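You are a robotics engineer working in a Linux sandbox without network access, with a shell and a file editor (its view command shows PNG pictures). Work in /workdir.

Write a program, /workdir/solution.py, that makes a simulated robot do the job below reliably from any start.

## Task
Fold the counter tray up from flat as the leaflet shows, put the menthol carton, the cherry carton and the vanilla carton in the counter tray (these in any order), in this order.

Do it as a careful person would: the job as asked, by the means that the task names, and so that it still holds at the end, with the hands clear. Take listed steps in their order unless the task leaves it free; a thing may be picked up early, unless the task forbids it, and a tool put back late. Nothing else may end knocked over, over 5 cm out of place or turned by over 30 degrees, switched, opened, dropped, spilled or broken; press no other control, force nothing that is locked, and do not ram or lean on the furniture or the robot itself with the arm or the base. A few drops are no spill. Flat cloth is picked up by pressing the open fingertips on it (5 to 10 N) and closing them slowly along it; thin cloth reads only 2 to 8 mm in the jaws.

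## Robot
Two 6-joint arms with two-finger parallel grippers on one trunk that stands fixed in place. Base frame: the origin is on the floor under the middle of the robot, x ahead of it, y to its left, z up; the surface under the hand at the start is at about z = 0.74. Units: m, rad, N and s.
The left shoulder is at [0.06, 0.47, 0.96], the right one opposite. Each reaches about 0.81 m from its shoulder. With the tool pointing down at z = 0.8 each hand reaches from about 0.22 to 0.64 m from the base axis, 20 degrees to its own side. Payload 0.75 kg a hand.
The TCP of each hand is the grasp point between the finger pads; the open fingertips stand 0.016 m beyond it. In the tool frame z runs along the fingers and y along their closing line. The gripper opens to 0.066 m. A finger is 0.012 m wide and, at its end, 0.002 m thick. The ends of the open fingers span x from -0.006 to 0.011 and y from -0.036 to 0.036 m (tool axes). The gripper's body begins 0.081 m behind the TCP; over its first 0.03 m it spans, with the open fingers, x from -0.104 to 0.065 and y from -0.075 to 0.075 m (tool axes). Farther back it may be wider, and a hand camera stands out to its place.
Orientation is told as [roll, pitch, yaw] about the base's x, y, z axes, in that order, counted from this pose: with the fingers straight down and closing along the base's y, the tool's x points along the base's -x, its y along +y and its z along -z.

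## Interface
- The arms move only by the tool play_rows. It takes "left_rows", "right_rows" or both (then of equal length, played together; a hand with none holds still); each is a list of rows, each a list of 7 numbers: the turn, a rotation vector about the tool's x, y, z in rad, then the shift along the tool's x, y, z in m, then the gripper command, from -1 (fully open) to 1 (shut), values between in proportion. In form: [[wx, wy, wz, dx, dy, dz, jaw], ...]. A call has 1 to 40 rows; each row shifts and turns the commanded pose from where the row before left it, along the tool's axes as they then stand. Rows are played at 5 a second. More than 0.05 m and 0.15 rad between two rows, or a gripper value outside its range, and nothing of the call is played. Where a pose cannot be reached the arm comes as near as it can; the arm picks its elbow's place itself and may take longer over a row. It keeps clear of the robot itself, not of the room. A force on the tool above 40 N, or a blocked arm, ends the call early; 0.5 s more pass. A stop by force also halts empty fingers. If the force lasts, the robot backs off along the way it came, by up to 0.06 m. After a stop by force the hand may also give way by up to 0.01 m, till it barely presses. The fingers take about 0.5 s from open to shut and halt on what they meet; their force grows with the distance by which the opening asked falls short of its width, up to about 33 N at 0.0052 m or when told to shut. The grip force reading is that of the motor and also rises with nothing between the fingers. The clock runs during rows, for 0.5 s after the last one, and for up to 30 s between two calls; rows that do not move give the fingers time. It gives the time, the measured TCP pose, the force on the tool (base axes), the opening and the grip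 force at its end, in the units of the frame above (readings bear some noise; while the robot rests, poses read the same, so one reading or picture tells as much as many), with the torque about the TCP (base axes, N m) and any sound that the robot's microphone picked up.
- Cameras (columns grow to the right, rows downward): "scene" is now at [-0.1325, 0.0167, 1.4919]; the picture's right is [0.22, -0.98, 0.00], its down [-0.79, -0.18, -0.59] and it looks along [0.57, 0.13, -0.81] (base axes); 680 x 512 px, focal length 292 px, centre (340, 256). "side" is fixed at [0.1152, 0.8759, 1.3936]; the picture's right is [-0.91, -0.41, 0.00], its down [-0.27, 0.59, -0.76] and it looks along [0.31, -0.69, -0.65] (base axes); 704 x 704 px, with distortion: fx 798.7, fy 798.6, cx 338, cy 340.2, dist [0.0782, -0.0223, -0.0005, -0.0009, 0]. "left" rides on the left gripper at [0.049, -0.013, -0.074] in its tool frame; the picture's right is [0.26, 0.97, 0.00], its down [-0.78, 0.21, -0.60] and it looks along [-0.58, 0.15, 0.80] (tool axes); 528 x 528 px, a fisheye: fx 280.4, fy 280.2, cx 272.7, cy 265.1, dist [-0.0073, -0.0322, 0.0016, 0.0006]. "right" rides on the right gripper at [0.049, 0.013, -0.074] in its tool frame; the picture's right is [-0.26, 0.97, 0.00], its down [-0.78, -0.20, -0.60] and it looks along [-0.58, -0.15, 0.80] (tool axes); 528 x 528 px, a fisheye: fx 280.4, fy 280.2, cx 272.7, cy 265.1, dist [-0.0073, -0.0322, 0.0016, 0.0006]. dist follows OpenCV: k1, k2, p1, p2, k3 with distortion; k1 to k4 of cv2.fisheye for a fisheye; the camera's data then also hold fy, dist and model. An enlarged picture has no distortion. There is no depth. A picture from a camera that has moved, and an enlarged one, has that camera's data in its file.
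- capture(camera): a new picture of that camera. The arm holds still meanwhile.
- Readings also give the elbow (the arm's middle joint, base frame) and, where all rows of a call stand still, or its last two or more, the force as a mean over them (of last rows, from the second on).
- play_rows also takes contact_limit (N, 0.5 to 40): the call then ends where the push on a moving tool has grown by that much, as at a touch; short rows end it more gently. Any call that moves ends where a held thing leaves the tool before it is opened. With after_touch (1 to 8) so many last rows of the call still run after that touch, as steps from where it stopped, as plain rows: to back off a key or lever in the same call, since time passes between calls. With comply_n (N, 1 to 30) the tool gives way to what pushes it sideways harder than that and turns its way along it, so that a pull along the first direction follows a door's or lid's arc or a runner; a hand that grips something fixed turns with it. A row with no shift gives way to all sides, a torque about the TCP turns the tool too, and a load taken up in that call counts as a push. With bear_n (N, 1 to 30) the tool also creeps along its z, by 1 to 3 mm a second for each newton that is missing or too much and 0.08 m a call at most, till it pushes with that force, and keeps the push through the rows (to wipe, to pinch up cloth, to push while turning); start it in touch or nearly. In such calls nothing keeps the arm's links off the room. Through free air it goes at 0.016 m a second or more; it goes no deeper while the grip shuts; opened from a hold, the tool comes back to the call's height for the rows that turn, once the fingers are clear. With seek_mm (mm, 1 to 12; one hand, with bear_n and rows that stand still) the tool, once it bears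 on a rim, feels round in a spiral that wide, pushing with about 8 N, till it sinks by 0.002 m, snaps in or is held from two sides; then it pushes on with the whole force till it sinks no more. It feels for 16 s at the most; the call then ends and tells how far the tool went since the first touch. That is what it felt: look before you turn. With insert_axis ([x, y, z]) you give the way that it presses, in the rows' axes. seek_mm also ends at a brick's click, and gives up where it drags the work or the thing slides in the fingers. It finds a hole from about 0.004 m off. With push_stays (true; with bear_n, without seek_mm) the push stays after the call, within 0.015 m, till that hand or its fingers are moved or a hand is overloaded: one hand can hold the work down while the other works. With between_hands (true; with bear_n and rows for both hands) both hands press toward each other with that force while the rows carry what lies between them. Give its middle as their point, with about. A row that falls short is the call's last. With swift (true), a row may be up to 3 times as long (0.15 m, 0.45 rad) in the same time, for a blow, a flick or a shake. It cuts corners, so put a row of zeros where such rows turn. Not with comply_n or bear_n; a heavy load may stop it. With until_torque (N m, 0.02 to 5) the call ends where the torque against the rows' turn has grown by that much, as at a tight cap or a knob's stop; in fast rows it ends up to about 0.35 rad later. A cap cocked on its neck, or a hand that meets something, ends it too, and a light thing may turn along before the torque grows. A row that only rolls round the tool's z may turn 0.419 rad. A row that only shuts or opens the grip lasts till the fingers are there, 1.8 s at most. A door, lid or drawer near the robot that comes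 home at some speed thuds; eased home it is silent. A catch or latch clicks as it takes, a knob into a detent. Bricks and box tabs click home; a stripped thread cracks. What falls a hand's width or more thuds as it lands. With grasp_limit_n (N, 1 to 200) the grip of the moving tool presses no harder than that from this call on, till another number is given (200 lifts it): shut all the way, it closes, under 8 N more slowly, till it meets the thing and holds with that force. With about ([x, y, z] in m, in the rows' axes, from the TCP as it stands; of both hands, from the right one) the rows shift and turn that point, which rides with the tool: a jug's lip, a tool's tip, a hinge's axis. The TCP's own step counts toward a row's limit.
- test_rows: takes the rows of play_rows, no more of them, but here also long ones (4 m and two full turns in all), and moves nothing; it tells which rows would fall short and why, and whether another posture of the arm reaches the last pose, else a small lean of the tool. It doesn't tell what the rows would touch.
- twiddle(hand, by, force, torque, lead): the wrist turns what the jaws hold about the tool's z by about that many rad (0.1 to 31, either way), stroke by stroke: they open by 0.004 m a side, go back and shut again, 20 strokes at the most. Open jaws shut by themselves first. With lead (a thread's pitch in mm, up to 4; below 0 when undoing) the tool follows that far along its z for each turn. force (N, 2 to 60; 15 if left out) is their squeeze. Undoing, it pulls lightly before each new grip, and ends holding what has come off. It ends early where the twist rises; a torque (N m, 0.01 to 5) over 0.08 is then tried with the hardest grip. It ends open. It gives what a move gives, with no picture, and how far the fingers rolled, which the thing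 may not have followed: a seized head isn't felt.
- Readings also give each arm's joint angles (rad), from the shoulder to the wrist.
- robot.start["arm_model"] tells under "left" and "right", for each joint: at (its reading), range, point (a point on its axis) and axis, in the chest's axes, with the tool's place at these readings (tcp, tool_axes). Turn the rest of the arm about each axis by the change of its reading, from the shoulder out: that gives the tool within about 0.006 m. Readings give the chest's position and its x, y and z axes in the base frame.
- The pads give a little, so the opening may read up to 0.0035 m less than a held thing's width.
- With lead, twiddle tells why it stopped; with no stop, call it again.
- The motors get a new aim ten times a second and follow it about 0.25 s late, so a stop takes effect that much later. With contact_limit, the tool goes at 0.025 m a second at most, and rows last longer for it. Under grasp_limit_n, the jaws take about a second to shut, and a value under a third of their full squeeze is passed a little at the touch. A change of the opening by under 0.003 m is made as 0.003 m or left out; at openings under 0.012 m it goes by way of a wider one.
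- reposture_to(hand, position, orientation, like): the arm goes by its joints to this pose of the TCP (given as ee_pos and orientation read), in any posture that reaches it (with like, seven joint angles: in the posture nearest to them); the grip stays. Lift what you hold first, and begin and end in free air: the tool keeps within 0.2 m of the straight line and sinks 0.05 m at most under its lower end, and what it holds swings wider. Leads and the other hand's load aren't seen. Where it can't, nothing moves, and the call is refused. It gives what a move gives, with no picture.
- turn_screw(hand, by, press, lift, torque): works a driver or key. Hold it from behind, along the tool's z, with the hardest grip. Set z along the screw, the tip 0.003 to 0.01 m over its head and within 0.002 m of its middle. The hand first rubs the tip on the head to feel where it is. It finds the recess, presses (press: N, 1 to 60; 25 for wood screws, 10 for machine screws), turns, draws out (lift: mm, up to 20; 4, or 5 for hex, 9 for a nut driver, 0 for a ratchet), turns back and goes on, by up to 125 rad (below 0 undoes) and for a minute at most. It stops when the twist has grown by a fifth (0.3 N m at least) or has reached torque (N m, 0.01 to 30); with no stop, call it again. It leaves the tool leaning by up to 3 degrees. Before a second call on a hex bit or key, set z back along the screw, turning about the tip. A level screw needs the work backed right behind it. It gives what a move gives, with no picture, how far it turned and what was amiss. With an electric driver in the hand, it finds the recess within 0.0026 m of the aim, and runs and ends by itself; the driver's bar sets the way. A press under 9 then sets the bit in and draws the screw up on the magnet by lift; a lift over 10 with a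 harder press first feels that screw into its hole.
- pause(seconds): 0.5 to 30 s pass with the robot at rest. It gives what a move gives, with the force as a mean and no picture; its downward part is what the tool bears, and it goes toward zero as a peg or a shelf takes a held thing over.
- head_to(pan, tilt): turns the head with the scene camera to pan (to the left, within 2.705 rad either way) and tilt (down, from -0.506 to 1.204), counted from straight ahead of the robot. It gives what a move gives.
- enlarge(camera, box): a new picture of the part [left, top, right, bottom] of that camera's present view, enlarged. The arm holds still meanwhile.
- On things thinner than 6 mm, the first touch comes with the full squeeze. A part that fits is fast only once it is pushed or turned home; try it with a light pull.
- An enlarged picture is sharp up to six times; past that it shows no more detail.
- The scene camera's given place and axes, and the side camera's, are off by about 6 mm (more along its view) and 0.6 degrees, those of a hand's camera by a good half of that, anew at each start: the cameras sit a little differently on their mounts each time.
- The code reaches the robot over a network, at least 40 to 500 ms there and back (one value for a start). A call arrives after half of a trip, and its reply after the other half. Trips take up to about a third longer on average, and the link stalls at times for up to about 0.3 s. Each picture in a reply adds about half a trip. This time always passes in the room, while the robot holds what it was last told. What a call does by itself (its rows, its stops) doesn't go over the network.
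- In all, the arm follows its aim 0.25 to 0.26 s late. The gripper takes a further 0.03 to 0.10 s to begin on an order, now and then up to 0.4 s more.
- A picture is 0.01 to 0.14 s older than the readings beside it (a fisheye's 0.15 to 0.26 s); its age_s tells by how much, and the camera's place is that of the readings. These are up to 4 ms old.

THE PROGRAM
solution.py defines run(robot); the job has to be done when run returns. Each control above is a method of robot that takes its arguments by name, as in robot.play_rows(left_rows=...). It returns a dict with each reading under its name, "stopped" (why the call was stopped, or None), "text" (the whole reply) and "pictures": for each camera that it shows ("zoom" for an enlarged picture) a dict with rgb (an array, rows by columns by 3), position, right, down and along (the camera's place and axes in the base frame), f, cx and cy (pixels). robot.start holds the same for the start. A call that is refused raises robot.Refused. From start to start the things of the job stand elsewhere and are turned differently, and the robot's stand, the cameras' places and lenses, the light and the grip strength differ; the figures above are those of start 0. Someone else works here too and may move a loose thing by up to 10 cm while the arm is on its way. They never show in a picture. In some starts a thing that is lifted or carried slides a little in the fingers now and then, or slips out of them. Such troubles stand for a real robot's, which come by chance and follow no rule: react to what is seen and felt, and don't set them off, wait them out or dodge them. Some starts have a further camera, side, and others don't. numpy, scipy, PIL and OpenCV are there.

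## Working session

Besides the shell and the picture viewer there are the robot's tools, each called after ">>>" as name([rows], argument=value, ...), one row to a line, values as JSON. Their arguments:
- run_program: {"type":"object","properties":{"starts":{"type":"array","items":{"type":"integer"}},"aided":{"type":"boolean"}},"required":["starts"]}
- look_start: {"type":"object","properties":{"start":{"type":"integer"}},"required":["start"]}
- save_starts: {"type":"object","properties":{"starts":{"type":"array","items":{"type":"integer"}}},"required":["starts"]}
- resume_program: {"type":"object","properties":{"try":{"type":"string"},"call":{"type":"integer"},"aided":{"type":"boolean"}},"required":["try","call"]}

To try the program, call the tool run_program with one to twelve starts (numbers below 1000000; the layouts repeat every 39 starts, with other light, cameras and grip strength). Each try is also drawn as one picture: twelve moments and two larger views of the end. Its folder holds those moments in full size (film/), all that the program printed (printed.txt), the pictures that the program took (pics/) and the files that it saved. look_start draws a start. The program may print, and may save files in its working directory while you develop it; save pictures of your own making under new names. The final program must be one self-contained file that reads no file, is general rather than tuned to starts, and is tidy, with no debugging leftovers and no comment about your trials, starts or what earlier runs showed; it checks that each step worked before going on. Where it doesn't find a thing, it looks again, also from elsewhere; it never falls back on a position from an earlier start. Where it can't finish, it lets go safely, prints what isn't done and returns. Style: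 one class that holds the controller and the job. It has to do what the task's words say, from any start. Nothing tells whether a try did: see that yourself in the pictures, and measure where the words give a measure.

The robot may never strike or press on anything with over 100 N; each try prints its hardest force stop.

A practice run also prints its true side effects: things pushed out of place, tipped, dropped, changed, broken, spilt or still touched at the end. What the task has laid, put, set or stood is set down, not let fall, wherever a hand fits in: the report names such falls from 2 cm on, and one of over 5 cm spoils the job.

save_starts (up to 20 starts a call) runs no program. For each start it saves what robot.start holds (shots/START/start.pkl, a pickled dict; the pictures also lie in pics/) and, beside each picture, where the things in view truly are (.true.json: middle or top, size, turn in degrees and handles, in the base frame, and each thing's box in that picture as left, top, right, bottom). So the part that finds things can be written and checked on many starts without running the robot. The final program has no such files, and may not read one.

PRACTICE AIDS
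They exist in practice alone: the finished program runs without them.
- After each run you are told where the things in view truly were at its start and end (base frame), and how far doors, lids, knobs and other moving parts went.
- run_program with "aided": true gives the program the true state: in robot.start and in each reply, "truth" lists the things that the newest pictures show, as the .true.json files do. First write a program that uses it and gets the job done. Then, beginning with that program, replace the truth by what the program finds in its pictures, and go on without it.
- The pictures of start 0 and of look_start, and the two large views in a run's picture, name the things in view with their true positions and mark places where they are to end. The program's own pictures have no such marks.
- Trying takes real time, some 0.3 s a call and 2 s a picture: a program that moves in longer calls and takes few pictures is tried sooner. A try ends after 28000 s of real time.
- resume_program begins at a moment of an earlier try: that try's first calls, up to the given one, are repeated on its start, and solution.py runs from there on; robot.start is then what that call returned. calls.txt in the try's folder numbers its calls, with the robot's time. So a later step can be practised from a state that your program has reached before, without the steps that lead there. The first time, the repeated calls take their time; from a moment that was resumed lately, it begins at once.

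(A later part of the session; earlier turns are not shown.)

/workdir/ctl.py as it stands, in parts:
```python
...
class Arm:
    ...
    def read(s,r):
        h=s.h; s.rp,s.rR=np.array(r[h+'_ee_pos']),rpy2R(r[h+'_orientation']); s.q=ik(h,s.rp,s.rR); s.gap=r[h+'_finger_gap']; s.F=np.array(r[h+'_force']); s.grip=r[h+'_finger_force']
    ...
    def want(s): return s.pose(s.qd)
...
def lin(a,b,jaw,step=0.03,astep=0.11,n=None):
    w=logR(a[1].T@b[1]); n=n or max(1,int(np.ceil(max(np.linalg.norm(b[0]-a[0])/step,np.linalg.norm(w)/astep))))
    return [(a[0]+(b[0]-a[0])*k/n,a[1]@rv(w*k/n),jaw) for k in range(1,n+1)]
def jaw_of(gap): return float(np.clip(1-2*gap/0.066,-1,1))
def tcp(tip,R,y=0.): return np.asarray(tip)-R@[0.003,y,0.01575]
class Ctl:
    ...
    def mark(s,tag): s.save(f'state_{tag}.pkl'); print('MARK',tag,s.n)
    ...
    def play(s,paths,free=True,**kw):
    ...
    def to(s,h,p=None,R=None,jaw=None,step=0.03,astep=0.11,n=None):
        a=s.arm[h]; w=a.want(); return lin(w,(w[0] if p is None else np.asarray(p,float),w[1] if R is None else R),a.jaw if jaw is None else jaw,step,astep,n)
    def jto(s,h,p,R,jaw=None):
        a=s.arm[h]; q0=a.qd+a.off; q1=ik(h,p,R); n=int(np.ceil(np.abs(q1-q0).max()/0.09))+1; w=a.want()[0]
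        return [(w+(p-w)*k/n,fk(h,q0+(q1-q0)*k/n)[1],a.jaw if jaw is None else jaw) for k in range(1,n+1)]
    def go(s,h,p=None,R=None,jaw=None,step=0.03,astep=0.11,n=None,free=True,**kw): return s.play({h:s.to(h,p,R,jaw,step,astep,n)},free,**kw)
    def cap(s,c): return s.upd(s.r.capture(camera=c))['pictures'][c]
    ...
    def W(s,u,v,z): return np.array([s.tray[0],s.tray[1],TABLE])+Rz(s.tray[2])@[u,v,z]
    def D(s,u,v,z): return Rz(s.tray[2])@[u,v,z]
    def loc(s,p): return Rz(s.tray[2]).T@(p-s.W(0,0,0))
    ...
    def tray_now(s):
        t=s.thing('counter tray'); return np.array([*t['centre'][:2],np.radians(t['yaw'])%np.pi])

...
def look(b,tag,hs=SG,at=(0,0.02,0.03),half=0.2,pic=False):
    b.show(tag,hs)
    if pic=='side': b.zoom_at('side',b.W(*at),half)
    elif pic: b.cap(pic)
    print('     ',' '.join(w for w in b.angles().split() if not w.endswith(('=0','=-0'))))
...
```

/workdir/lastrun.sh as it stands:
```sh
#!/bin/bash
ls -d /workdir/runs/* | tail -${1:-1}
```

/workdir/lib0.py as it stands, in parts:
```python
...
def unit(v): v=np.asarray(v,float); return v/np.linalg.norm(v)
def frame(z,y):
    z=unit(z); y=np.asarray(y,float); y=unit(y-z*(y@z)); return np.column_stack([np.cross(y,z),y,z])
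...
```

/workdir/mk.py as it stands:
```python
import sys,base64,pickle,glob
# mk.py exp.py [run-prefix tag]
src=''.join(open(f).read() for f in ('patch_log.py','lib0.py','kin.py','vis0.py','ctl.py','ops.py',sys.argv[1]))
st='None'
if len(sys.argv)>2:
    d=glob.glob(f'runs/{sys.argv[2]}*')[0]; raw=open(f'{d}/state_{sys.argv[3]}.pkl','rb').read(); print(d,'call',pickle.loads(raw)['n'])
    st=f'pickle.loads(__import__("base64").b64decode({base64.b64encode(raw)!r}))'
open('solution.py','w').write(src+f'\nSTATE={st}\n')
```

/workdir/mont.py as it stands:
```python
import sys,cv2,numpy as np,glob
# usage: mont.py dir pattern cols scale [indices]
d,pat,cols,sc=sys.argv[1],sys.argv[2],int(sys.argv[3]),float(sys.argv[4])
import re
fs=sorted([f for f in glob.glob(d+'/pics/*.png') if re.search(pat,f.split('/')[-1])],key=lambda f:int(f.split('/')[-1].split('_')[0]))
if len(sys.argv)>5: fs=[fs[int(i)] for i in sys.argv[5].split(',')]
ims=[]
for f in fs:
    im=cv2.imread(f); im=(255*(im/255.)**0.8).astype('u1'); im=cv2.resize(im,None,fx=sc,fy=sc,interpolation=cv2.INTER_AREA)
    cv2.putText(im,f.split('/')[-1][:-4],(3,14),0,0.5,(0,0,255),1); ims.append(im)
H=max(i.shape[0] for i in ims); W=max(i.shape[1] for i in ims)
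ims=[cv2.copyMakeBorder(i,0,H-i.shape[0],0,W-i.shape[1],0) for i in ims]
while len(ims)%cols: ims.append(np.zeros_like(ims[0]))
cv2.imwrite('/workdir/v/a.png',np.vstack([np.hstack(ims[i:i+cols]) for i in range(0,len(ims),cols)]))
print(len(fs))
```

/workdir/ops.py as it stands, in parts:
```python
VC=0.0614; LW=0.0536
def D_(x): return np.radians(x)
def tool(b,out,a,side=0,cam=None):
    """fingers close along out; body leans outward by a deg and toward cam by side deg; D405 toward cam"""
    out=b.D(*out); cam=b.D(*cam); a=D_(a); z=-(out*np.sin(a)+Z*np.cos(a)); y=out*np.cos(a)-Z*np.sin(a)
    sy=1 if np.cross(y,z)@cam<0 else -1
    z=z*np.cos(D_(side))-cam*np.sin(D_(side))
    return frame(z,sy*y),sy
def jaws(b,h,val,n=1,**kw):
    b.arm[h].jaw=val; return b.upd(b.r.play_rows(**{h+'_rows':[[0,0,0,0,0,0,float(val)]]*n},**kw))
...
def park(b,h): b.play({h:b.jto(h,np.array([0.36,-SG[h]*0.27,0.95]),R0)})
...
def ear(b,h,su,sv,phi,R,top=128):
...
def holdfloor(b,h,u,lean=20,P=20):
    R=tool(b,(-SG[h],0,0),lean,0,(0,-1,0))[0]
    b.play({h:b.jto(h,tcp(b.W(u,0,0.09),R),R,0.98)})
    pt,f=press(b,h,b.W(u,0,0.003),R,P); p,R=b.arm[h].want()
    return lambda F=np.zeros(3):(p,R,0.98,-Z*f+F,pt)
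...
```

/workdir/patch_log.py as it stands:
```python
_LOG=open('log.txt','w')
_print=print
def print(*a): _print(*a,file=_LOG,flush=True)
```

```bash
cd /workdir && cat $(./lastrun.sh)/log.txt; python3 mont.py $(./lastrun.sh) zoom 3 0.6
```

```text
  press t=133.2 | r tip=[-37.9  -1.5   2.9] e=[ 0.4  0.3 -0.3] a=0.4 F=[ 4.2  5.4 13.7] g=0.0 18.9
  press t=134.0 | r tip=[-37.9  -1.5   2.9] e=[ 0.4  0.3 -0.3] a=0.4 F=[ 6.   6.1 19.7] g=0.0 19.1
ear 45 t=139.8 | l tip=[150.8  56.3  37.1] e=[-1.1  1.3 -2.7] a=0.2 F=[-6.6  4.4  3.6] g=0.0 19.1
      [0.384, 0.012, 0.741] yaw 88.0 tilt 0 bw=77 fw=64 rbe=31
ear 90 t=141.7 | l tip=[118.1  35.9  43.2] e=[ 0.5  1.2 -1.6] a=0.2 F=[-5.1  6.   1.9] g=0.0 18.1
      [0.384, 0.012, 0.741] yaw 88.0 tilt 0 bw=76 fw=64 rbe=84
ear 128 t=143.5 | l tip=[93.6 40.1 38.9] e=[ 0.8  1.3 -2.9] a=0.1 F=[-3.8  6.2  3. ] g=0.0 19.1
      [0.384, 0.012, 0.741] yaw 88.0 tilt 0 bw=66 fw=64 rbe=127
ear done t=146.2 | l tip=[145.2  46.9  90.6] e=[ 0.6  0.9 -1.8] a=0.4 F=[-0.8 -0.4 -6.3] g=0.0 18.8
      [0.384, 0.012, 0.741] yaw 88.0 tilt 0 bw=64 fw=64 rbe=64
ear 45 t=151.8 | l tip=[148.9 -56.9  40.3] e=[ 1.9 -0.2  0.5] a=0.4 F=[ 9.  -4.7 -3.8] g=0.0 18.8
      [0.384, 0.012, 0.741] yaw 88.0 tilt 0 bw=64 fw=74 rbe=64 rfe=38
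ear 90 t=153.6 | l tip=[117.3 -37.3  44.5] e=[ 1.   0.3 -0.3] a=0.1 F=[-5.6  6.5  1.8] g=0.0 18.7
      [0.384, 0.012, 0.741] yaw 88.0 tilt 0 bw=64 fw=73 rbe=64 rfe=86
ear 128 t=155.5 | l tip=[ 92.7 -41.1  40.9] e=[ 0.2  0.4 -0.8] a=0.2 F=[-7.7  6.3  2.3] g=0.0 19.1
      [0.384, 0.012, 0.741] yaw 88.0 tilt 0 bw=64 fw=64 rbe=64 rfe=125
ear done t=158.2 | l tip=[144.7 -49.2  91.8] e=[ 1.6  0.3 -0.6] a=0.1 F=[-0.9  1.  -4.6] g=0.0 18.3
      [0.384, 0.012, 0.741] yaw 88.0 tilt 0 bw=64 fw=61 rbe=64 rfe=64
MARK ears 111
beside t=163.4 | l tip=[210.5   0.4   4.7] e=[-0.4 -0.8  3.2] a=0.3 F=[-8.6  7.  13.6] g=40.5 0.6
      [0.384, 0.012, 0.741] yaw 88.0 tilt 0 bw=64 fw=61 rbe=64 rfe=64
push t=164.9 | l tip=[203.7   0.9   4.8] e=[-0.8 -0.7 -0.2] a=0.5 F=[-4.3  9.9  5.2] g=41.0 2.7
      [0.384, 0.012, 0.741] yaw 88.0 tilt 0 bw=64 fw=61 rbe=64 rfe=64
lift 15 t=166.8 | l tip=[199.6   1.   32.4] e=[-1.  -1.1 -0.5] a=0.5 F=[-2.1  6.4 -5.5] g=41.3 3.0
      [0.384, 0.012, 0.741] yaw 88.0 tilt 0 bw=64 fw=61 rbe=64 rfe=64 riw=8 row=6 rwt=9
lift 32 t=168.8 | l tip=[185.1   1.1  62.7] e=[-1.3 -2.8  0.4] a=0.8 F=[ 0.2  4.4 -4.5] g=40.8 1.7
      [0.384, 0.012, 0.741] yaw 88.0 tilt 0 bw=64 fw=61 rbe=64 rfe=64 riw=14 row=19 rwt=15
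lift 14 t=170.6 | l tip=[200.1   0.4  30.7] e=[-0.4 -1.  -0.4] a=0.3 F=[1.9 4.  3.7] g=41.0 2.5
      [0.384, 0.012, 0.741] yaw 88.0 tilt 0 bw=64 fw=61 rbe=64 rfe=64 riw=7 row=8 rwt=7
rest t=171.9 | l tip=[210.2  -1.2  29.3] e=[ 1.1 -0.6 -0. ] a=0.2 F=[ 5.7 -4.9 -4.1] g=40.0 0.1
      [0.384, 0.012, 0.741] yaw 88.0 tilt 0 bw=64 fw=61 rbe=64 rfe=64 riw=1 row=4 rwt=1
under t=173.2 | l tip=[204.2  -0.4  14.8] e=[ 0.5  2.3 -0.5] a=0.8 F=[-3.3  6.   3.5] g=40.8 2.1
      [0.384, 0.012, 0.741] yaw 88.0 tilt 0 bw=64 fw=61 rbe=64 rfe=64 row=4
lift 35 t=175.0 | l tip=[176.6   0.5  56.3] e=[-0.5 -1.7 -0. ] a=0.7 F=[-0.6  3.  -4.8] g=40.5 1.2
      [0.384, 0.011, 0.741] yaw 88.0 tilt 0 bw=64 fw=61 rbe=64 rfe=64 riw=11 row=24 rwt=12
lift 60 t=176.9 | l tip=[142.8  -0.8  83.6] e=[ 0.8 -0.4  1.1] a=0.2 F=[-4.9  6.8  1.3] g=40.2 1.1
      [0.384, 0.011, 0.741] yaw 88.0 tilt 0 bw=62 fw=60 rbe=68 rfe=66 riw=8 row=52 rwt=9
lift 85 t=179.0 | l tip=[101.4  -0.9  91.9] e=[ 0.9 -0.4  0.7] a=0.2 F=[-6.5  9.3  1.6] g=40.2 0.3
      [0.384, 0.011, 0.741] yaw 88.0 tilt 0 bw=61 fw=59 rbe=84 rfe=84 riw=7 row=80 rwt=8
lift 100 t=180.9 | l tip=[74.7 -0.6 90.1] e=[0.7 1.  0.2] a=0.6 F=[-6.9  9.7  1.6] g=40.5 0.8
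      [0.384, 0.011, 0.741] yaw 88.0 tilt 0 bw=61 fw=59 rbe=106 rfe=105 riw=7 row=98 rwt=9
let go t=184.0 | l tip=[191.9   0.1 112.7] e=[-0.1  0.2 -0.4] a=0.4 F=[ 6.1 -4.5 -3.3] g=40.0 0.0
      [0.384, 0.011, 0.741] yaw 88.0 tilt 0 bw=61 fw=59 rbe=64 rfe=64 riw=1 row=47 rwt=1
MARK flap 130
6
```

View /workdir/v/a.png

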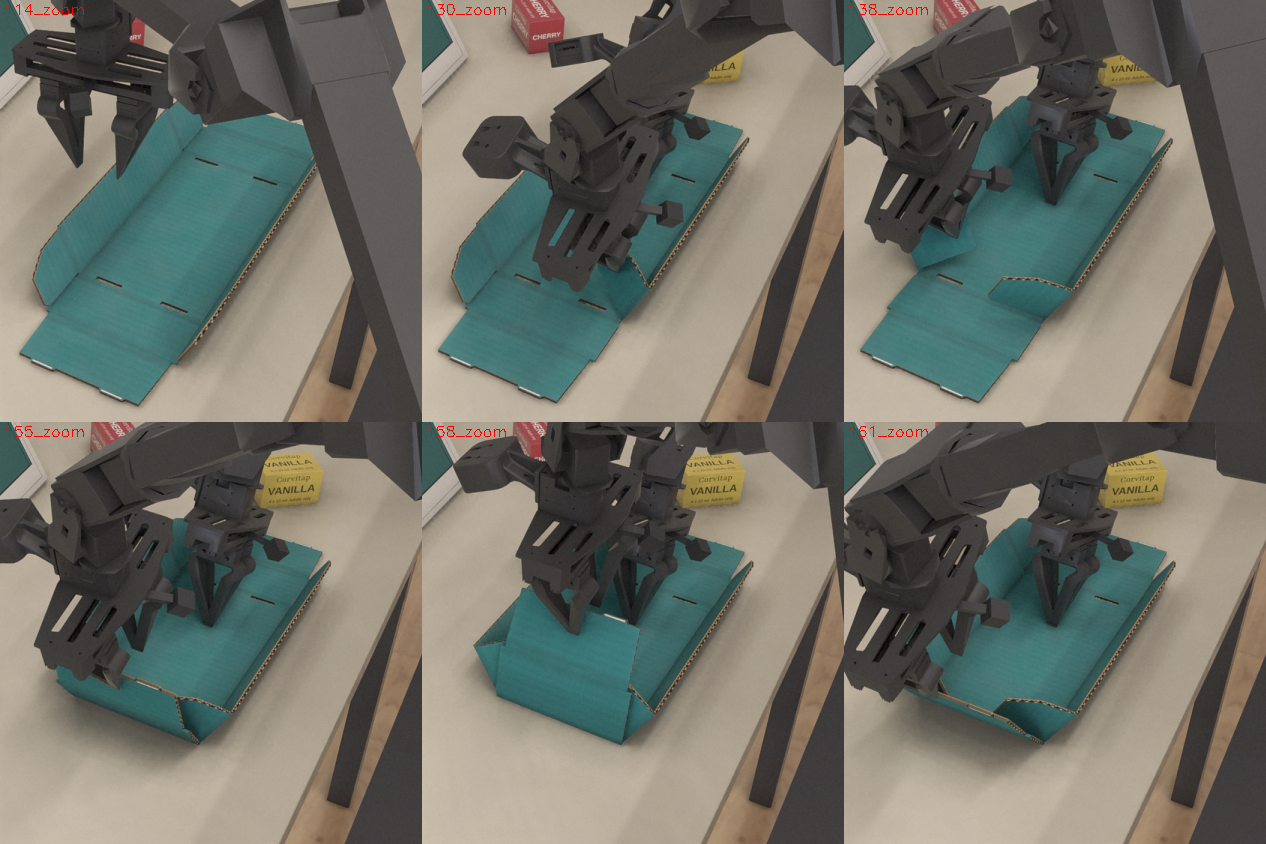

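```bash
cd /workdir
cat >> ops.py <<'E'
def off(b,h,z=0.09):
    a=b.arm[h]; p,R=a.want(); b.play({h:[(p+Z*0.002,R,a.jaw)]+lin((p,R),(p+Z*z,R),a.jaw,0.015)},free=False)
def span(b,P1,P2,cam,F=0,w=0.002):
    """tips on P1 and P2"""
    y=unit(P1-P2); x=unit(np.cross(y,Z)); z=np.cross(x,y); z=z*-np.sign(z[2]); R=frame(z,y)
    if R[:,0]@cam>0: R=frame(z,-y)
    c=(P1+P2)/2; return (tcp(c,R),R,jaw_of(np.linalg.norm(P1-P2)-2*w),-Z*F,c)
def holdears(b,h,su,phi=60,eps=64,F=12):
    s,hh=0.05,0.0395; q=s*np.sin(D_(eps)); u=su*(0.11245+s*np.cos(D_(eps))); cam=b.D(su,0,0)
    C=lambda sv,ph:b.W(u,sv*(VC+hh*np.cos(D_(ph))-q*np.sin(D_(ph))),0.003+hh*np.sin(D_(ph))+q*np.cos(D_(ph)))
    def one(ph,tilt,dz=0,F=0): P1=C(1,ph)+Z*dz; return span(b,P1,P1+0.07*b.D(0,-np.cos(D_(tilt)),np.sin(D_(tilt))),cam,F)
    w=one(phi,12,0.03); b.play({h:b.jto(h,*w[:3])}); b.play({h:[one(phi,12,z) for z in (.02,.012,.006)]}); b.cap(h)
    b.play({h:[one(phi,12,0.002)]+[one(x,t,0,2) for x,t in zip(np.linspace(phi,80,6),np.linspace(12,15,6))]},free=False); look(b,'one',[h],pic='side'); b.cap(h)
    b.play({h:[one(80,11,0,3)]+[span(b,C(1,x),C(-1,y),cam,f) for x,y,f in zip(np.linspace(80,92,8),np.linspace(phi,92,8),np.linspace(3,F,8))]},free=False); look(b,'two',[h],pic='side'); b.cap(h)
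def roll(b,h,su):
    a=b.arm[h]; out=(su,0,0); cam=(0,-1,0); sy=tool(b,out,0,0,cam)[1]; T=lambda al:tool(b,out,al,0,cam)[0]; I=np.interp
    dirv=lambda x:b.D(su*np.cos(D_(x)),0,np.sin(D_(x)))
    def chain(be,bend,r): return b.W(su*0.1159,0,0.0015)+dirv(be)*0.053+dirv(be+bend/2)*0.0067+dirv(be+bend)*r+dirv(be+bend-90)*0.0015
    def P(t,al,g,F=np.zeros(3)): R=T(al); return (tcp(t,R,-sy*(g/2+0.001)),R,jaw_of(g),F,t)
    g=0.05; w=P(chain(47,0,0.035)+dirv(0)*0.02,35,g)
    b.play({h:b.jto(h,w[0]+Z*0.05+dirv(0)*0.02,*w[1:3])}); b.play({h:b.to(h,w[0],step=0.015)})
    b.play({h:[P(chain(x,0,0.035),35,g) for x in np.linspace(40,90,8)]},free=False); look(b,'up',[h],pic='side'); p=0
    for x in (30,60,90,115):
        b.play({h:[P(chain(90,y,0.035),I(y,[0,90,115],[35,30,15]),g,3*dirv(180+y)) for y in np.linspace(p,x,5)[1:]]},free=False); p=x; look(b,f'roll {x}',[h],pic='side' if x in (60,115) else 0)
    b.mark('rolled')
    for x in (140,160,180):
        b.play({h:[P(chain(90,y,0.035),I(y,[115,150],[15,0]),max(0.007,su*(0.1175*su-b.loc(chain(90,y,0.035))[0])+I(y,[115,140,180],[.008,.002,0])),3*dirv(180+y)*(y<150)) for y in np.linspace(p,x,5)[1:]]},free=False); p=x; look(b,f'roll {x}',[h],pic='side' if x in (160,) else 0)
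    jaws(b,h,1,3); look(b,'pinch',[h],pic='side'); b.mark('pinched')
    jaws(b,h,jaw_of(0.03),3); look(b,'open',[h]); off(b,h)
E
cat > e32.py <<'E'
def job(b):
    b.cap('side'); b.tray=b.tray_now(); off(b,'right'); park(b,'right'); b.go('left',b.arm['left'].want()[0]+Z*0.03)
    H=holdfloor(b,'left',0.04); R=tool(b,(-1,0,0),20,0,(0,-1,0))[0]
    ear(b,'right',-1,1,64,R); ear(b,'right',-1,-1,64,R); b.cap('side'); b.tray=b.tray_now(); b.mark('ears2')
    holdears(b,'right',-1); b.mark('held'); off(b,'left',0.13); look(b,'off'); b.mark('held2')
    roll(b,'left',1); off(b,'right'); look(b,'end',pic='side'); b.mark('end1')
E
python3 mk.py e32.py 048 flap
```

```text
runs/048_start33 call 130
```

>>> resume_program(try="048_start33", call=130, aided=true)

```text
start 33: the program ran to its end; ended at 258 s after 48 calls; force stops 0; side effects: ct tray right side is still touched; ct tray right roll is still touched; ct tray right inner is still touched; picture: runs/049_start33/film.png
truly, at the start (base frame, m): counter tray middle [0.383, 0.014, 0.741], turned 88.0 degrees; menthol carton middle [0.546, 0.413, 0.762], turned -117.0 degrees; counter tray inside top [0.379, 0.014, 0.743], turned 88.0 degrees; cherry carton middle [0.604, -0.29, 0.762], turned 134.0 degrees; vanilla carton middle [0.396, -0.309, 0.762], turned -142.0 degrees; counter tray right wall top middle [0.388, 0.186, 0.741], turned to 0.0 degrees (shut 90.0, open 0.0); counter tray right outer wall middle [0.387, 0.156, 0.741], turned to 0.0 degrees (shut 90.0, open 0.0); counter tray right inner wall middle [0.389, 0.216, 0.741], turned to 0.0 degrees (shut 90.0, open 0.0); counter tray right back ear middle [0.3, 0.156, 0.741], turned to 0.0 degrees (shut 90.0, open 0.0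); counter tray right front ear middle [0.474, 0.151, 0.741], turned to 0.0 degrees (shut 90.0, open 0.0); counter tray back wall middle [0.295, 0.016, 0.741], turned to 0.0 degrees (shut 90.0, open 0.0); counter tray front wall middle [0.472, 0.012, 0.741], turned to 0.0 degrees (shut 90.0, open 0.0); counter tray left inner wall middle [0.378, -0.188, 0.741], turned to 0.0 degrees (shut 90.0, open 0.0); counter tray left wall top middle [0.379, -0.158, 0.741], turned to 0.0 degrees (shut 90.0, open 0.0); counter tray left outer wall middle [0.38, -0.129, 0.741], turned to 0.0 degrees (shut 90.0, open 0.0); counter tray left back ear middle [0.293, -0.123, 0.741], turned to 0.0 degrees (shut 90.0, open 0.0)
truly, at the end (base frame, m): counter tray middle [0.383, -0.03, 0.741], turned 87.0 degrees; menthol carton middle [0.546, 0.413, 0.762], turned -117.0 degrees; counter tray inside top [0.379, -0.03, 0.743], turned 87.0 degrees; cherry carton middle [0.604, -0.29, 0.762], turned 134.0 degrees; vanilla carton middle [0.396, -0.31, 0.762], turned -142.0 degrees; counter tray right wall top middle [0.392, 0.123, 0.784], turned to 29.5 degrees (shut 90.0, open 0.0); counter tray right inner wall middle [0.392, 0.127, 0.813], turned to 6.3 degrees (shut 90.0, open 0.0); counter tray right outer wall middle [0.391, 0.104, 0.761], turned to 46.8 degrees (shut 90.0, open 0.0); counter tray right front ear middle [0.443, 0.091, 0.776], turned to 63.6 degrees (shut 90.0, open 0.0); counter tray left back ear middle [0.324, -0.152, 0.775], turned to 61.4 degrees (shut 90.0, open 0.0); counter tray left front ear middle [0.429, -0.157, 0.775], turned to 63.4 degrees (shut 90.0, open 0.0); counter tray left outer wall middle [0.375, -0.172, 0.742], turned to 0.0 degrees (shut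 90.0, open 0.0); counter tray right back ear middle [0.339, 0.097, 0.775], turned to 64.1 degrees (shut 90.0, open 0.0); counter tray left wall top middle [0.374, -0.202, 0.742], turned to -0.0 degrees (shut 90.0, open 0.0); counter tray left inner wall middle [0.372, -0.231, 0.742], turned to -0.0 degrees (shut 90.0, open 0.0); counter tray back wall middle [0.31, -0.026, 0.765], turned to 62.7 degrees (shut 90.0, open 0.0)
truly, parts that move: counter tray right wall top turns from 90 (shut) to 0 (open) degrees: 0 at the start, -0.1 to 29.5 on the way, 29.5 at the end; counter tray right outer wall turns from 90 (shut) to 0 (open) degrees: 0 at the start, 0 to 97.8 on the way, 46.8 at the end; counter tray right inner wall turns from 90 (shut) to 0 (open) degrees: 0 at the start, 0 to 14.1 on the way, 6.3 at the end; counter tray right back ear turns from 90 (shut) to 0 (open) degrees: 0 at the start, -0.1 to 126.7 on the way, 64.1 at the end; counter tray right front ear turns from 90 (shut) to 0 (open) degrees: 0 at the start, 0 to 125.4 on the way, 63.6 at the end; counter tray back wall turns from 90 (shut) to 0 (open) degrees: 0 at the start, 0 to 78.6 on the way, 62.7 at the end; counter tray front wall turns from 90 (shut) to 0 (open) degrees: 0 at the start, 0 to 73.6 on the way, 60.6 at the end; counter tray left inner wall turns from 90 (shut) to 0 (open) degrees: 0 at the start, 0 to 0 on the way, -0 at the end
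```

```bash
cd /workdir && cat $(./lastrun.sh)/log.txt | sed -n '/MARK ears2/,$p'; python3 mont.py $(./lastrun.sh) 'zoom|right' 4 0.55
```

```text
MARK ears2 154
one t=231.2 | r tip=[-134.5   -9.6   59.3] e=[-0.2 -0.2  0.5] a=0.3 F=[-7.3 -7.   4.1] g=65.9 0.1
      [0.385, 0.009, 0.741] yaw 88.0 tilt 0 bw=79 fw=61 lbe=68 lfe=64 rbe=71 rfe=64 row=37 rwt=1
two t=234.1 | r tip=[-140.     1.8   35.8] e=[-1.9 -5.3 -5.1] a=1.0 F=[-7.1 -7.1  2. ] g=26.5 0.0
      [0.385, 0.009, 0.741] yaw 88.0 tilt 0 bw=68 fw=61 lbe=62 lfe=64 rbe=64 rfe=64 row=37 rwt=1
MARK held 163
off t=237.5 | l tip=[ 40.2  -1.1 135.8] e=[1.2 0.  1.1] a=0.4 F=[ 0.2  0.6 -5.2] g=0.0 18.8 | r tip=[-139.4    1.9   35.2] e=[-1.9 -4.7 -5.7] a=1.1 F=[-5.4 -5.   1.1] g=26.7 0.1
      [0.385, 0.009, 0.741] yaw 88.0 tilt 0 bw=67 fw=61 lbe=61 lfe=64 rbe=64 rfe=64 row=37 rwt=1
MARK held2 164
up t=244.3 | l tip=[139.7  -1.1  81.6] e=[1.1 1.  0.3] a=0.1 F=[-5.6  3.5  2.9] g=49.7 0.0
      [0.384, -0.018, 0.741] yaw 88.0 tilt 0 bw=66 lbe=61 lfe=64 rbe=64 rfe=63 row=44
roll 30 t=246.0 | l tip=[117.6   0.8  77.7] e=[-0.9 -2.  -0.1] a=0.6 F=[-4.7  5.4  1.5] g=49.7 0.1
      [0.383, -0.031, 0.742] yaw 88.0 tilt 0 bw=65 lbe=61 lfe=64 rbe=65 rfe=63 row=46
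roll 60 t=247.4 | l tip=[104.3   0.8  64.1] e=[-0.8 -0.8 -1.4] a=0.2 F=[-5.2  4.6  2.2] g=49.7 0.0
      [0.383, -0.034, 0.741] yaw 88.0 tilt 0 bw=65 lbe=61 lfe=64 rbe=66 rfe=63 row=47
roll 90 t=249.2 | l tip=[100.3  -0.1  45.8] e=[ 0.2  1.6 -1.9] a=0.2 F=[-4.7  5.3  2.7] g=49.7 0.1
      [0.383, -0.034, 0.741] yaw 88.0 tilt 0 bw=65 lbe=61 lfe=64 rbe=66 rfe=63 row=47
roll 115 t=250.6 | l tip=[105.7  -0.2  35.2] e=[ 0.3  2.6 -2.7] a=0.6 F=[-6.4  5.7  1.7] g=49.7 1.1
      [0.383, -0.034, 0.741] yaw 88.0 tilt 0 bw=65 lbe=61 lfe=64 rbe=66 rfe=63 row=47
MARK rolled 174
roll 140 t=252.9 | l tip=[107.1  -2.5  30.1] e=[2.6 3.2 0.5] a=0.7 F=[-5.8  7.   4.6] g=32.9 1.3
      [0.382, -0.04, 0.741] yaw 88.0 tilt 0 bw=64 lbe=61 lfe=64 rbe=65 rfe=64 riw=6 row=47 rwt=7
roll 160 t=254.9 | l tip=[107.1  -3.2  27.1] e=[ 3.  -1.1  3.8] a=0.8 F=[ 0.5 -3.4  6.9] g=21.1 1.9
      [0.382, -0.036, 0.741] yaw 87.0 tilt 0 bw=64 lbe=61 lfe=63 rbe=64 rfe=63 riw=14 row=41 rwt=24
   >> stopped in row 4 (left hand): the held thing left the tool; the commanded pose is now the measured one
STOPPED t=257.5 | l tip=[108.3  -5.8  33.4] e=[0. 0. 0.] a=0.0 F=[-0.6  0.9  2.2] g=10.8 2.7 | r tip=[-138.9    1.6   34.1] e=[-1.6 -4.2 -6.7] a=1.3 F=[2.  1.7 0.6] g=26.7 0.1
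[0.383, -0.03, 0.741] yaw 87.0 tilt 0 bw=63 lbe=61 lfe=63 liw=-0 low=0 lwt=-0 rbe=64 rfe=64 riw=6 row=47 rwt=30
STOP stopped
12
```

View /workdir/v/a.png

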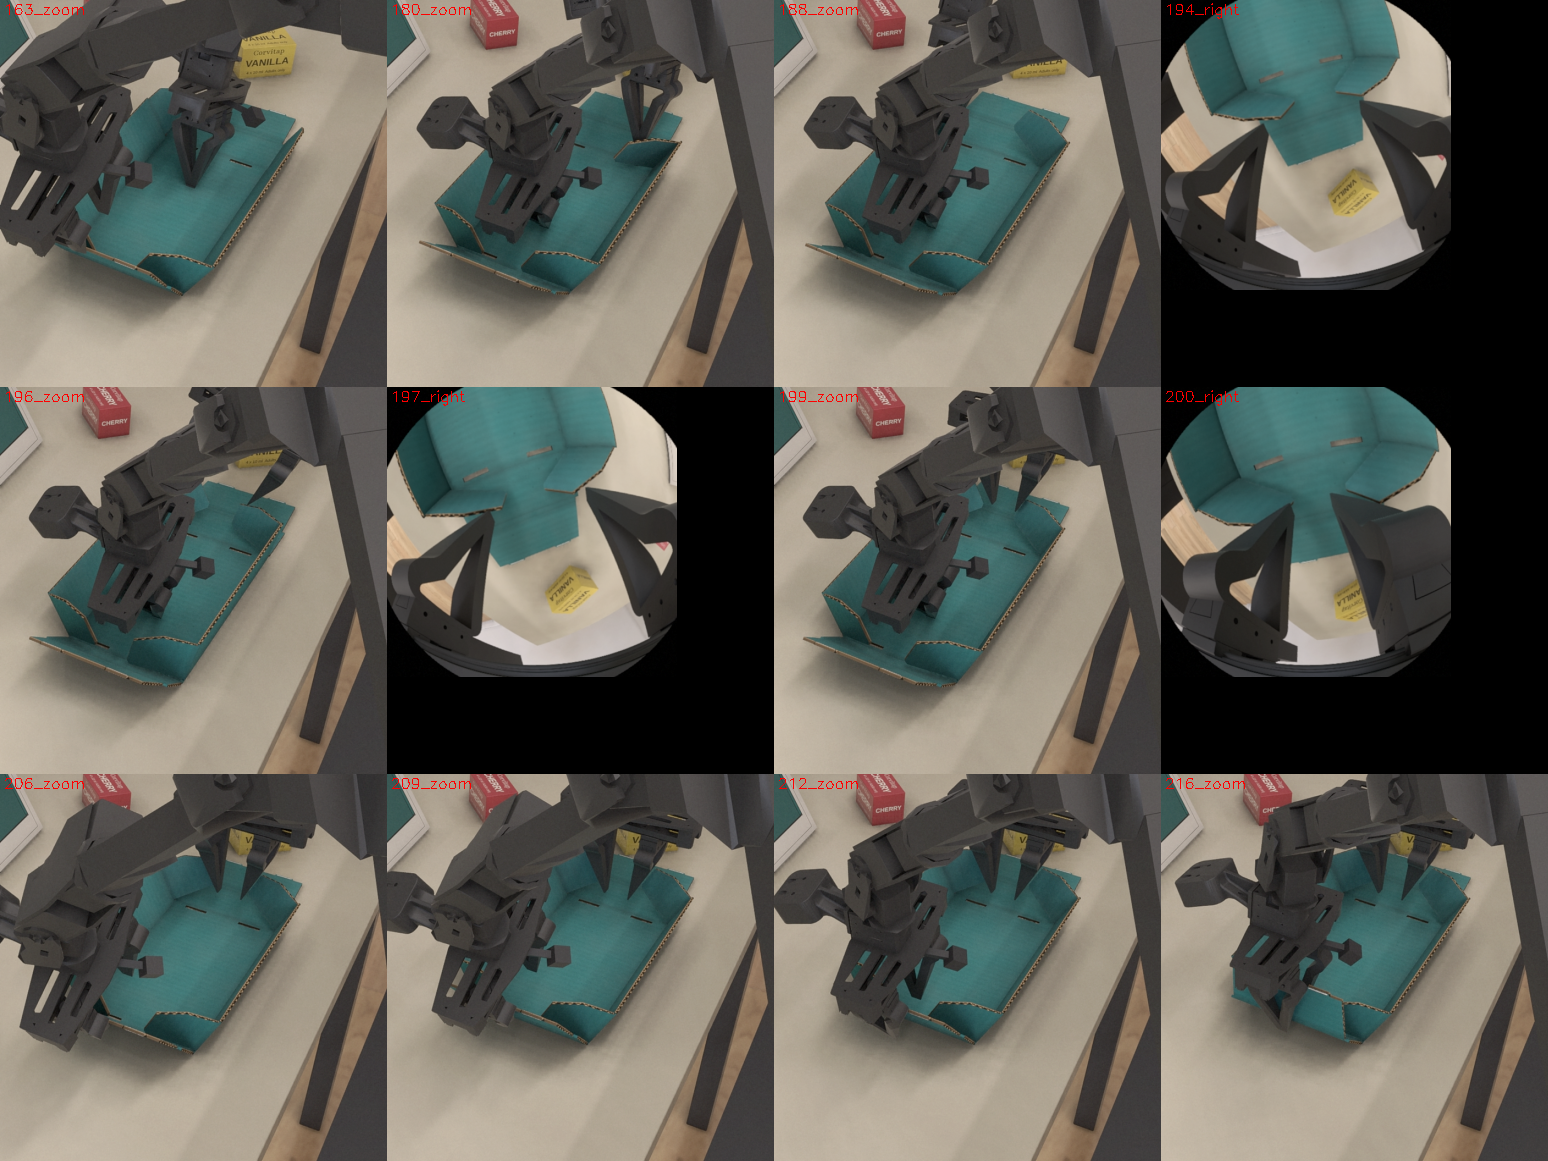

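```bash
cd /workdir
python3 - <<'E'
s=open('ops.py').read()
s=s.replace("def holdears(b,h,su,phi=60,eps=64,F=12):","def holdears(b,h,su,phi=60,eps=64,F=12,du=0):").replace("u=su*(0.11245+s*np.cos(D_(eps)));","u=su*(0.11245+s*np.cos(D_(eps)))+du;")
s=s.replace("for x in np.linspace(40,90,8)]},free=False); look(b,'up',[h],pic='side'); p=0","for x in np.linspace(30,90,8)]},free=False); look(b,'up',[h],pic='side'); p=0").replace("w=P(chain(47,0,0.035)+dirv(0)*0.02,35,g)","w=P(chain(30,0,0.035)+dirv(0)*0.01,35,g)")
open('ops.py','w').write(s)
E
cat > e32.py <<'E'
def job(b):
    holdears(b,'right',-1,61,du=0.0095); b.mark('held'); off(b,'left',0.13); look(b,'off'); b.mark('held2')
    roll(b,'left',1); off(b,'right'); look(b,'end',pic='side'); b.mark('end1')
E
python3 mk.py e32.py 049 ears2
```

```text
runs/049_start33 call 154
```

>>> resume_program(try="049_start33", call=154, aided=true)

```text
start 33: the program ran to its end; ended at 263 s after 30 calls; force stops 0; side effects: none; picture: runs/050_start33/film.png
truly, at the start (base frame, m): counter tray middle [0.383, 0.014, 0.741], turned 88.0 degrees; menthol carton middle [0.546, 0.413, 0.762], turned -117.0 degrees; counter tray inside top [0.379, 0.014, 0.743], turned 88.0 degrees; cherry carton middle [0.604, -0.29, 0.762], turned 134.0 degrees; vanilla carton middle [0.396, -0.309, 0.762], turned -142.0 degrees; counter tray right wall top middle [0.388, 0.186, 0.741], turned to 0.0 degrees (shut 90.0, open 0.0); counter tray right outer wall middle [0.387, 0.156, 0.741], turned to 0.0 degrees (shut 90.0, open 0.0); counter tray right inner wall middle [0.389, 0.216, 0.741], turned to 0.0 degrees (shut 90.0, open 0.0); counter tray right back ear middle [0.3, 0.156, 0.741], turned to 0.0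 degrees (shut 90.0, open 0.0); counter tray right front ear middle [0.474, 0.151, 0.741], turned to 0.0 degrees (shut 90.0, open 0.0); counter tray back wall middle [0.295, 0.016, 0.741], turned to 0.0 degrees (shut 90.0, open 0.0); counter tray front wall middle [0.472, 0.012, 0.741], turned to 0.0 degrees (shut 90.0, open 0.0); counter tray left inner wall middle [0.378, -0.188, 0.741], turned to 0.0 degrees (shut 90.0, open 0.0); counter tray left wall top middle [0.379, -0.158, 0.741], turned to 0.0 degrees (shut 90.0, open 0.0); counter tray left outer wall middle [0.38, -0.129, 0.741], turned to 0.0 degrees (shut 90.0, open 0.0); counter tray left back ear middle [0.293, -0.123, 0.741], turned to 0.0 degrees (shut 90.0, open 0.0)
truly, at the end (base frame, m): counter tray middle [0.393, -0.114, 0.741], turned 90.0 degrees; menthol carton middle [0.546, 0.413, 0.762], turned -117.0 degrees; counter tray inside top [0.389, -0.114, 0.743], turned 90.0 degrees; cherry carton middle [0.604, -0.29, 0.762], turned 134.0 degrees; vanilla carton middle [0.395, -0.365, 0.762], turned 180.0 degrees; counter tray right inner wall middle [0.393, 0.062, 0.804], turned to 1.2 degrees (shut 90.0, open 0.0); counter tray right wall top middle [0.393, 0.042, 0.782], turned to 1.1 degrees (shut 90.0, open 0.0); counter tray back wall middle [0.319, -0.113, 0.765], turned to 61.8 degrees (shut 90.0, open 0.0); counter tray right outer wall middle [0.393, 0.021, 0.761], turned to 45.4 degrees (shut 90.0, open 0.0); counter tray front wall middle [0.468, -0.114, 0.764], turned to 59.5 degrees (shut 90.0, open 0.0); counter tray right front ear middle [0.447, 0.011, 0.776], turned to 63.4 degrees (shut 90.0, open 0.0); counter tray right back ear middle [0.341, 0.011, 0.775], turned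 to 63.9 degrees (shut 90.0, open 0.0); counter tray left back ear middle [0.341, -0.238, 0.775], turned to 62.4 degrees (shut 90.0, open 0.0); counter tray left front ear middle [0.446, -0.238, 0.776], turned to 63.3 degrees (shut 90.0, open 0.0); counter tray left outer wall middle [0.393, -0.256, 0.742], turned to 0.3 degrees (shut 90.0, open 0.0); counter tray left wall top middle [0.393, -0.286, 0.742], turned to 0.3 degrees (shut 90.0, open 0.0)
truly, parts that move: counter tray right wall top turns from 90 (shut) to 0 (open) degrees: 0 at the start, 0 to 1.7 on the way, 1.1 at the end; counter tray right outer wall turns from 90 (shut) to 0 (open) degrees: 0 at the start, 0 to 55.3 on the way, 45.4 at the end; counter tray right inner wall turns from 90 (shut) to 0 (open) degrees: 0 at the start, 0 to 1.6 on the way, 1.2 at the end; counter tray right back ear turns from 90 (shut) to 0 (open) degrees: 0 at the start, 0 to 72.5 on the way, 63.9 at the end; counter tray right front ear turns from 90 (shut) to 0 (open) degrees: 0 at the start, 0 to 68.7 on the way, 63.4 at the end; counter tray back wall turns from 90 (shut) to 0 (open) degrees: 0 at the start, 0 to 79.1 on the way, 61.8 at the end; counter tray front wall turns from 90 (shut) to 0 (open) degrees: 0 at the start, 0 to 71.6 on the way, 59.5 at the end; counter tray left inner wall turns from 90 (shut) to 0 (open) degrees: 0 at the start, 0 to 0 on the way, -0 at the end
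```

```bash
cd /workdir && cat $(./lastrun.sh)/log.txt; python3 mont.py $(./lastrun.sh) 'zoom|right' 4 0.5 -8,-7,-6,-5,-4,-3,-2,-1
```

```text
one t=231.3 | r tip=[-123.6  -10.1   59.5] e=[0.3 1.2 0.7] a=0.1 F=[-6.1 -4.3  2.4] g=65.6 0.0
      [0.385, 0.009, 0.741] yaw 88.0 tilt 0 bw=79 fw=61 lbe=68 lfe=64 rbe=72 rfe=64 row=38 rwt=1
two t=234.2 | r tip=[-128.6    2.7   34.9] e=[-2.6 -3.4 -6. ] a=1.1 F=[-7.6 -9.1  1.6] g=25.9 0.1
      [0.385, 0.009, 0.741] yaw 88.0 tilt 0 bw=67 fw=61 lbe=62 lfe=64 rbe=64 rfe=64 row=38 rwt=1
MARK held 163
off t=237.6 | l tip=[ 39.9  -0.4 135.4] e=[ 0.5 -0.2  0.7] a=0.4 F=[ 0.2  0.4 -4.5] g=0.0 19.1 | r tip=[-128.     2.3   34.9] e=[-2.2 -2.9 -6. ] a=1.2 F=[-5.1 -4.6  2.1] g=25.9 0.1
      [0.385, 0.009, 0.741] yaw 88.0 tilt 0 bw=67 fw=61 lbe=62 lfe=64 rbe=64 rfe=64 row=38 rwt=1
MARK held2 164
up t=244.7 | l tip=[140.4  -0.2  80.6] e=[ 0.2  1.7 -0.7] a=0.1 F=[-5.5  4.5  2.6] g=49.7 0.1
      [0.386, -0.048, 0.744] yaw 88.0 tilt 1 bw=63 fw=60 lbe=62 lfe=64 low=1 rbe=70 rfe=68 riw=1 row=54 rwt=2
roll 30 t=246.4 | l tip=[118.3   2.2  76.3] e=[-2.2 -1.3 -1.5] a=0.4 F=[-5.2  4.3  2.3] g=49.7 0.1
      [0.388, -0.071, 0.742] yaw 90.0 tilt 0 bw=63 fw=60 lbe=62 lfe=64 rbe=70 rfe=69 riw=1 row=55 rwt=2
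roll 60 t=247.8 | l tip=[104.7   1.6  63.4] e=[-1.5 -0.4 -2. ] a=0.5 F=[-5.   5.   2.5] g=49.7 0.0
      [0.39, -0.088, 0.741] yaw 91.0 tilt 0 bw=62 fw=60 lbe=62 lfe=63 rbe=68 rfe=67 riw=2 row=53 rwt=2
roll 90 t=249.5 | l tip=[101.6   0.3  44.4] e=[-0.2  2.9 -3.3] a=0.2 F=[-4.8  3.5  3.3] g=49.7 0.1
      [0.39, -0.094, 0.742] yaw 91.0 tilt 0 bw=62 fw=60 lbe=62 lfe=63 rbe=66 rfe=65 riw=2 row=50 rwt=2
roll 115 t=251.0 | l tip=[106.4   0.2  34.8] e=[-0.1  3.3 -3.1] a=0.5 F=[-5.5  7.6  1.5] g=49.7 0.2
      [0.391, -0.104, 0.741] yaw 91.0 tilt 0 bw=62 fw=60 lbe=62 lfe=63 rbe=66 rfe=65 riw=2 row=50 rwt=2
MARK rolled 174
roll 140 t=252.7 | l tip=[109.3  -1.2  27.2] e=[ 1.4  5.5 -2.4] a=0.8 F=[-6.2  7.5  2. ] g=33.5 0.1
      [0.393, -0.113, 0.741] yaw 90.0 tilt 0 bw=62 fw=60 lbe=62 lfe=63 rbe=64 rfe=63 riw=1 row=45 rwt=1
roll 160 t=254.2 | l tip=[111.   -1.1  21.5] e=[ 1.2  2.6 -1.8] a=0.6 F=[-0.9 -1.1  3.1] g=22.4 0.0
      [0.393, -0.114, 0.741] yaw 90.0 tilt 0 bw=62 fw=60 lbe=62 lfe=63 rbe=64 rfe=63 riw=1 row=45 rwt=1
roll 180 t=255.9 | l tip=[115.2  -2.4  19.3] e=[ 2.5  1.4 -0.2] a=0.4 F=[ 6.3 -7.3 -3.5] g=8.9 0.1
      [0.393, -0.114, 0.741] yaw 90.0 tilt 0 bw=62 fw=60 lbe=62 lfe=63 rbe=64 rfe=63 riw=1 row=45 rwt=1
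pinch t=257.2 | l tip=[115.8  -1.8  19.4] e=[ 1.9  2.1 -0.1] a=0.3 F=[ 7.4 -7.  -3.7] g=0.0 19.1
      [0.393, -0.114, 0.741] yaw 90.0 tilt 0 bw=62 fw=60 lbe=62 lfe=63 rbe=64 rfe=63 riw=1 row=45 rwt=1
MARK pinched 180
open t=258.9 | l tip=[115.8  -1.9  19.7] e=[2.  2.1 0.2] a=0.2 F=[ 4.4 -4.8 -3.5] g=30.0 0.0
      [0.393, -0.114, 0.741] yaw 90.0 tilt 0 bw=62 fw=60 lbe=62 lfe=63 rbe=64 rfe=63 riw=1 row=45 rwt=1
end t=263.0 | l tip=[116.   -3.1 110.6] e=[3.1 2.3 1.1] a=0.3 F=[ 0.3 -0.9 -3.9] g=30.0 0.0 | r tip=[-125.5   -1.7  131.2] e=[ 1.7 -0.7  0.3] a=0.2 F=[-1.5 -0.7 -4.7] g=25.9 0.2
      [0.393, -0.114, 0.741] yaw 90.0 tilt 0 bw=62 fw=60 lbe=62 lfe=63 rbe=64 rfe=63 riw=1 row=45 rwt=1
MARK end1 184
8
```

View /workdir/v/a.png

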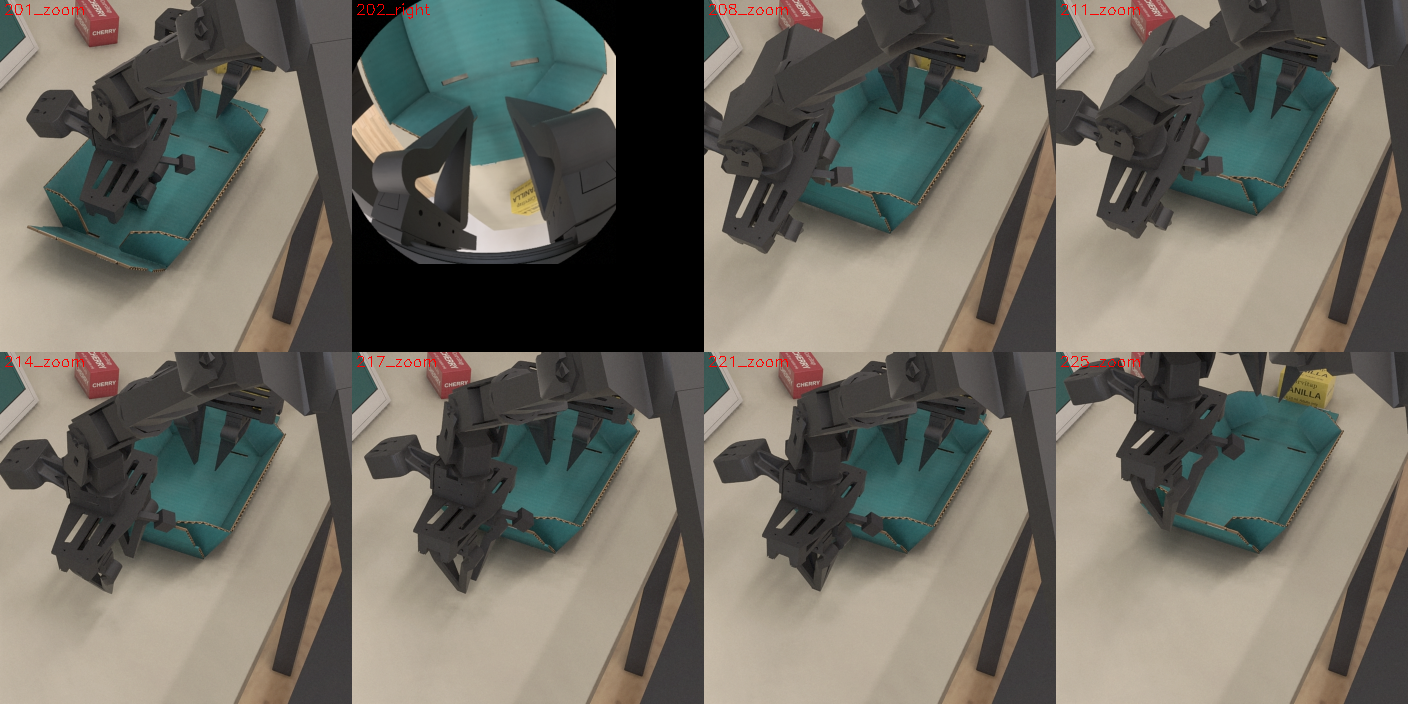

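```bash
cd /workdir && python3 mont.py $(./lastrun.sh) 'right' 2 1.4 0,1
```

```text
2
```

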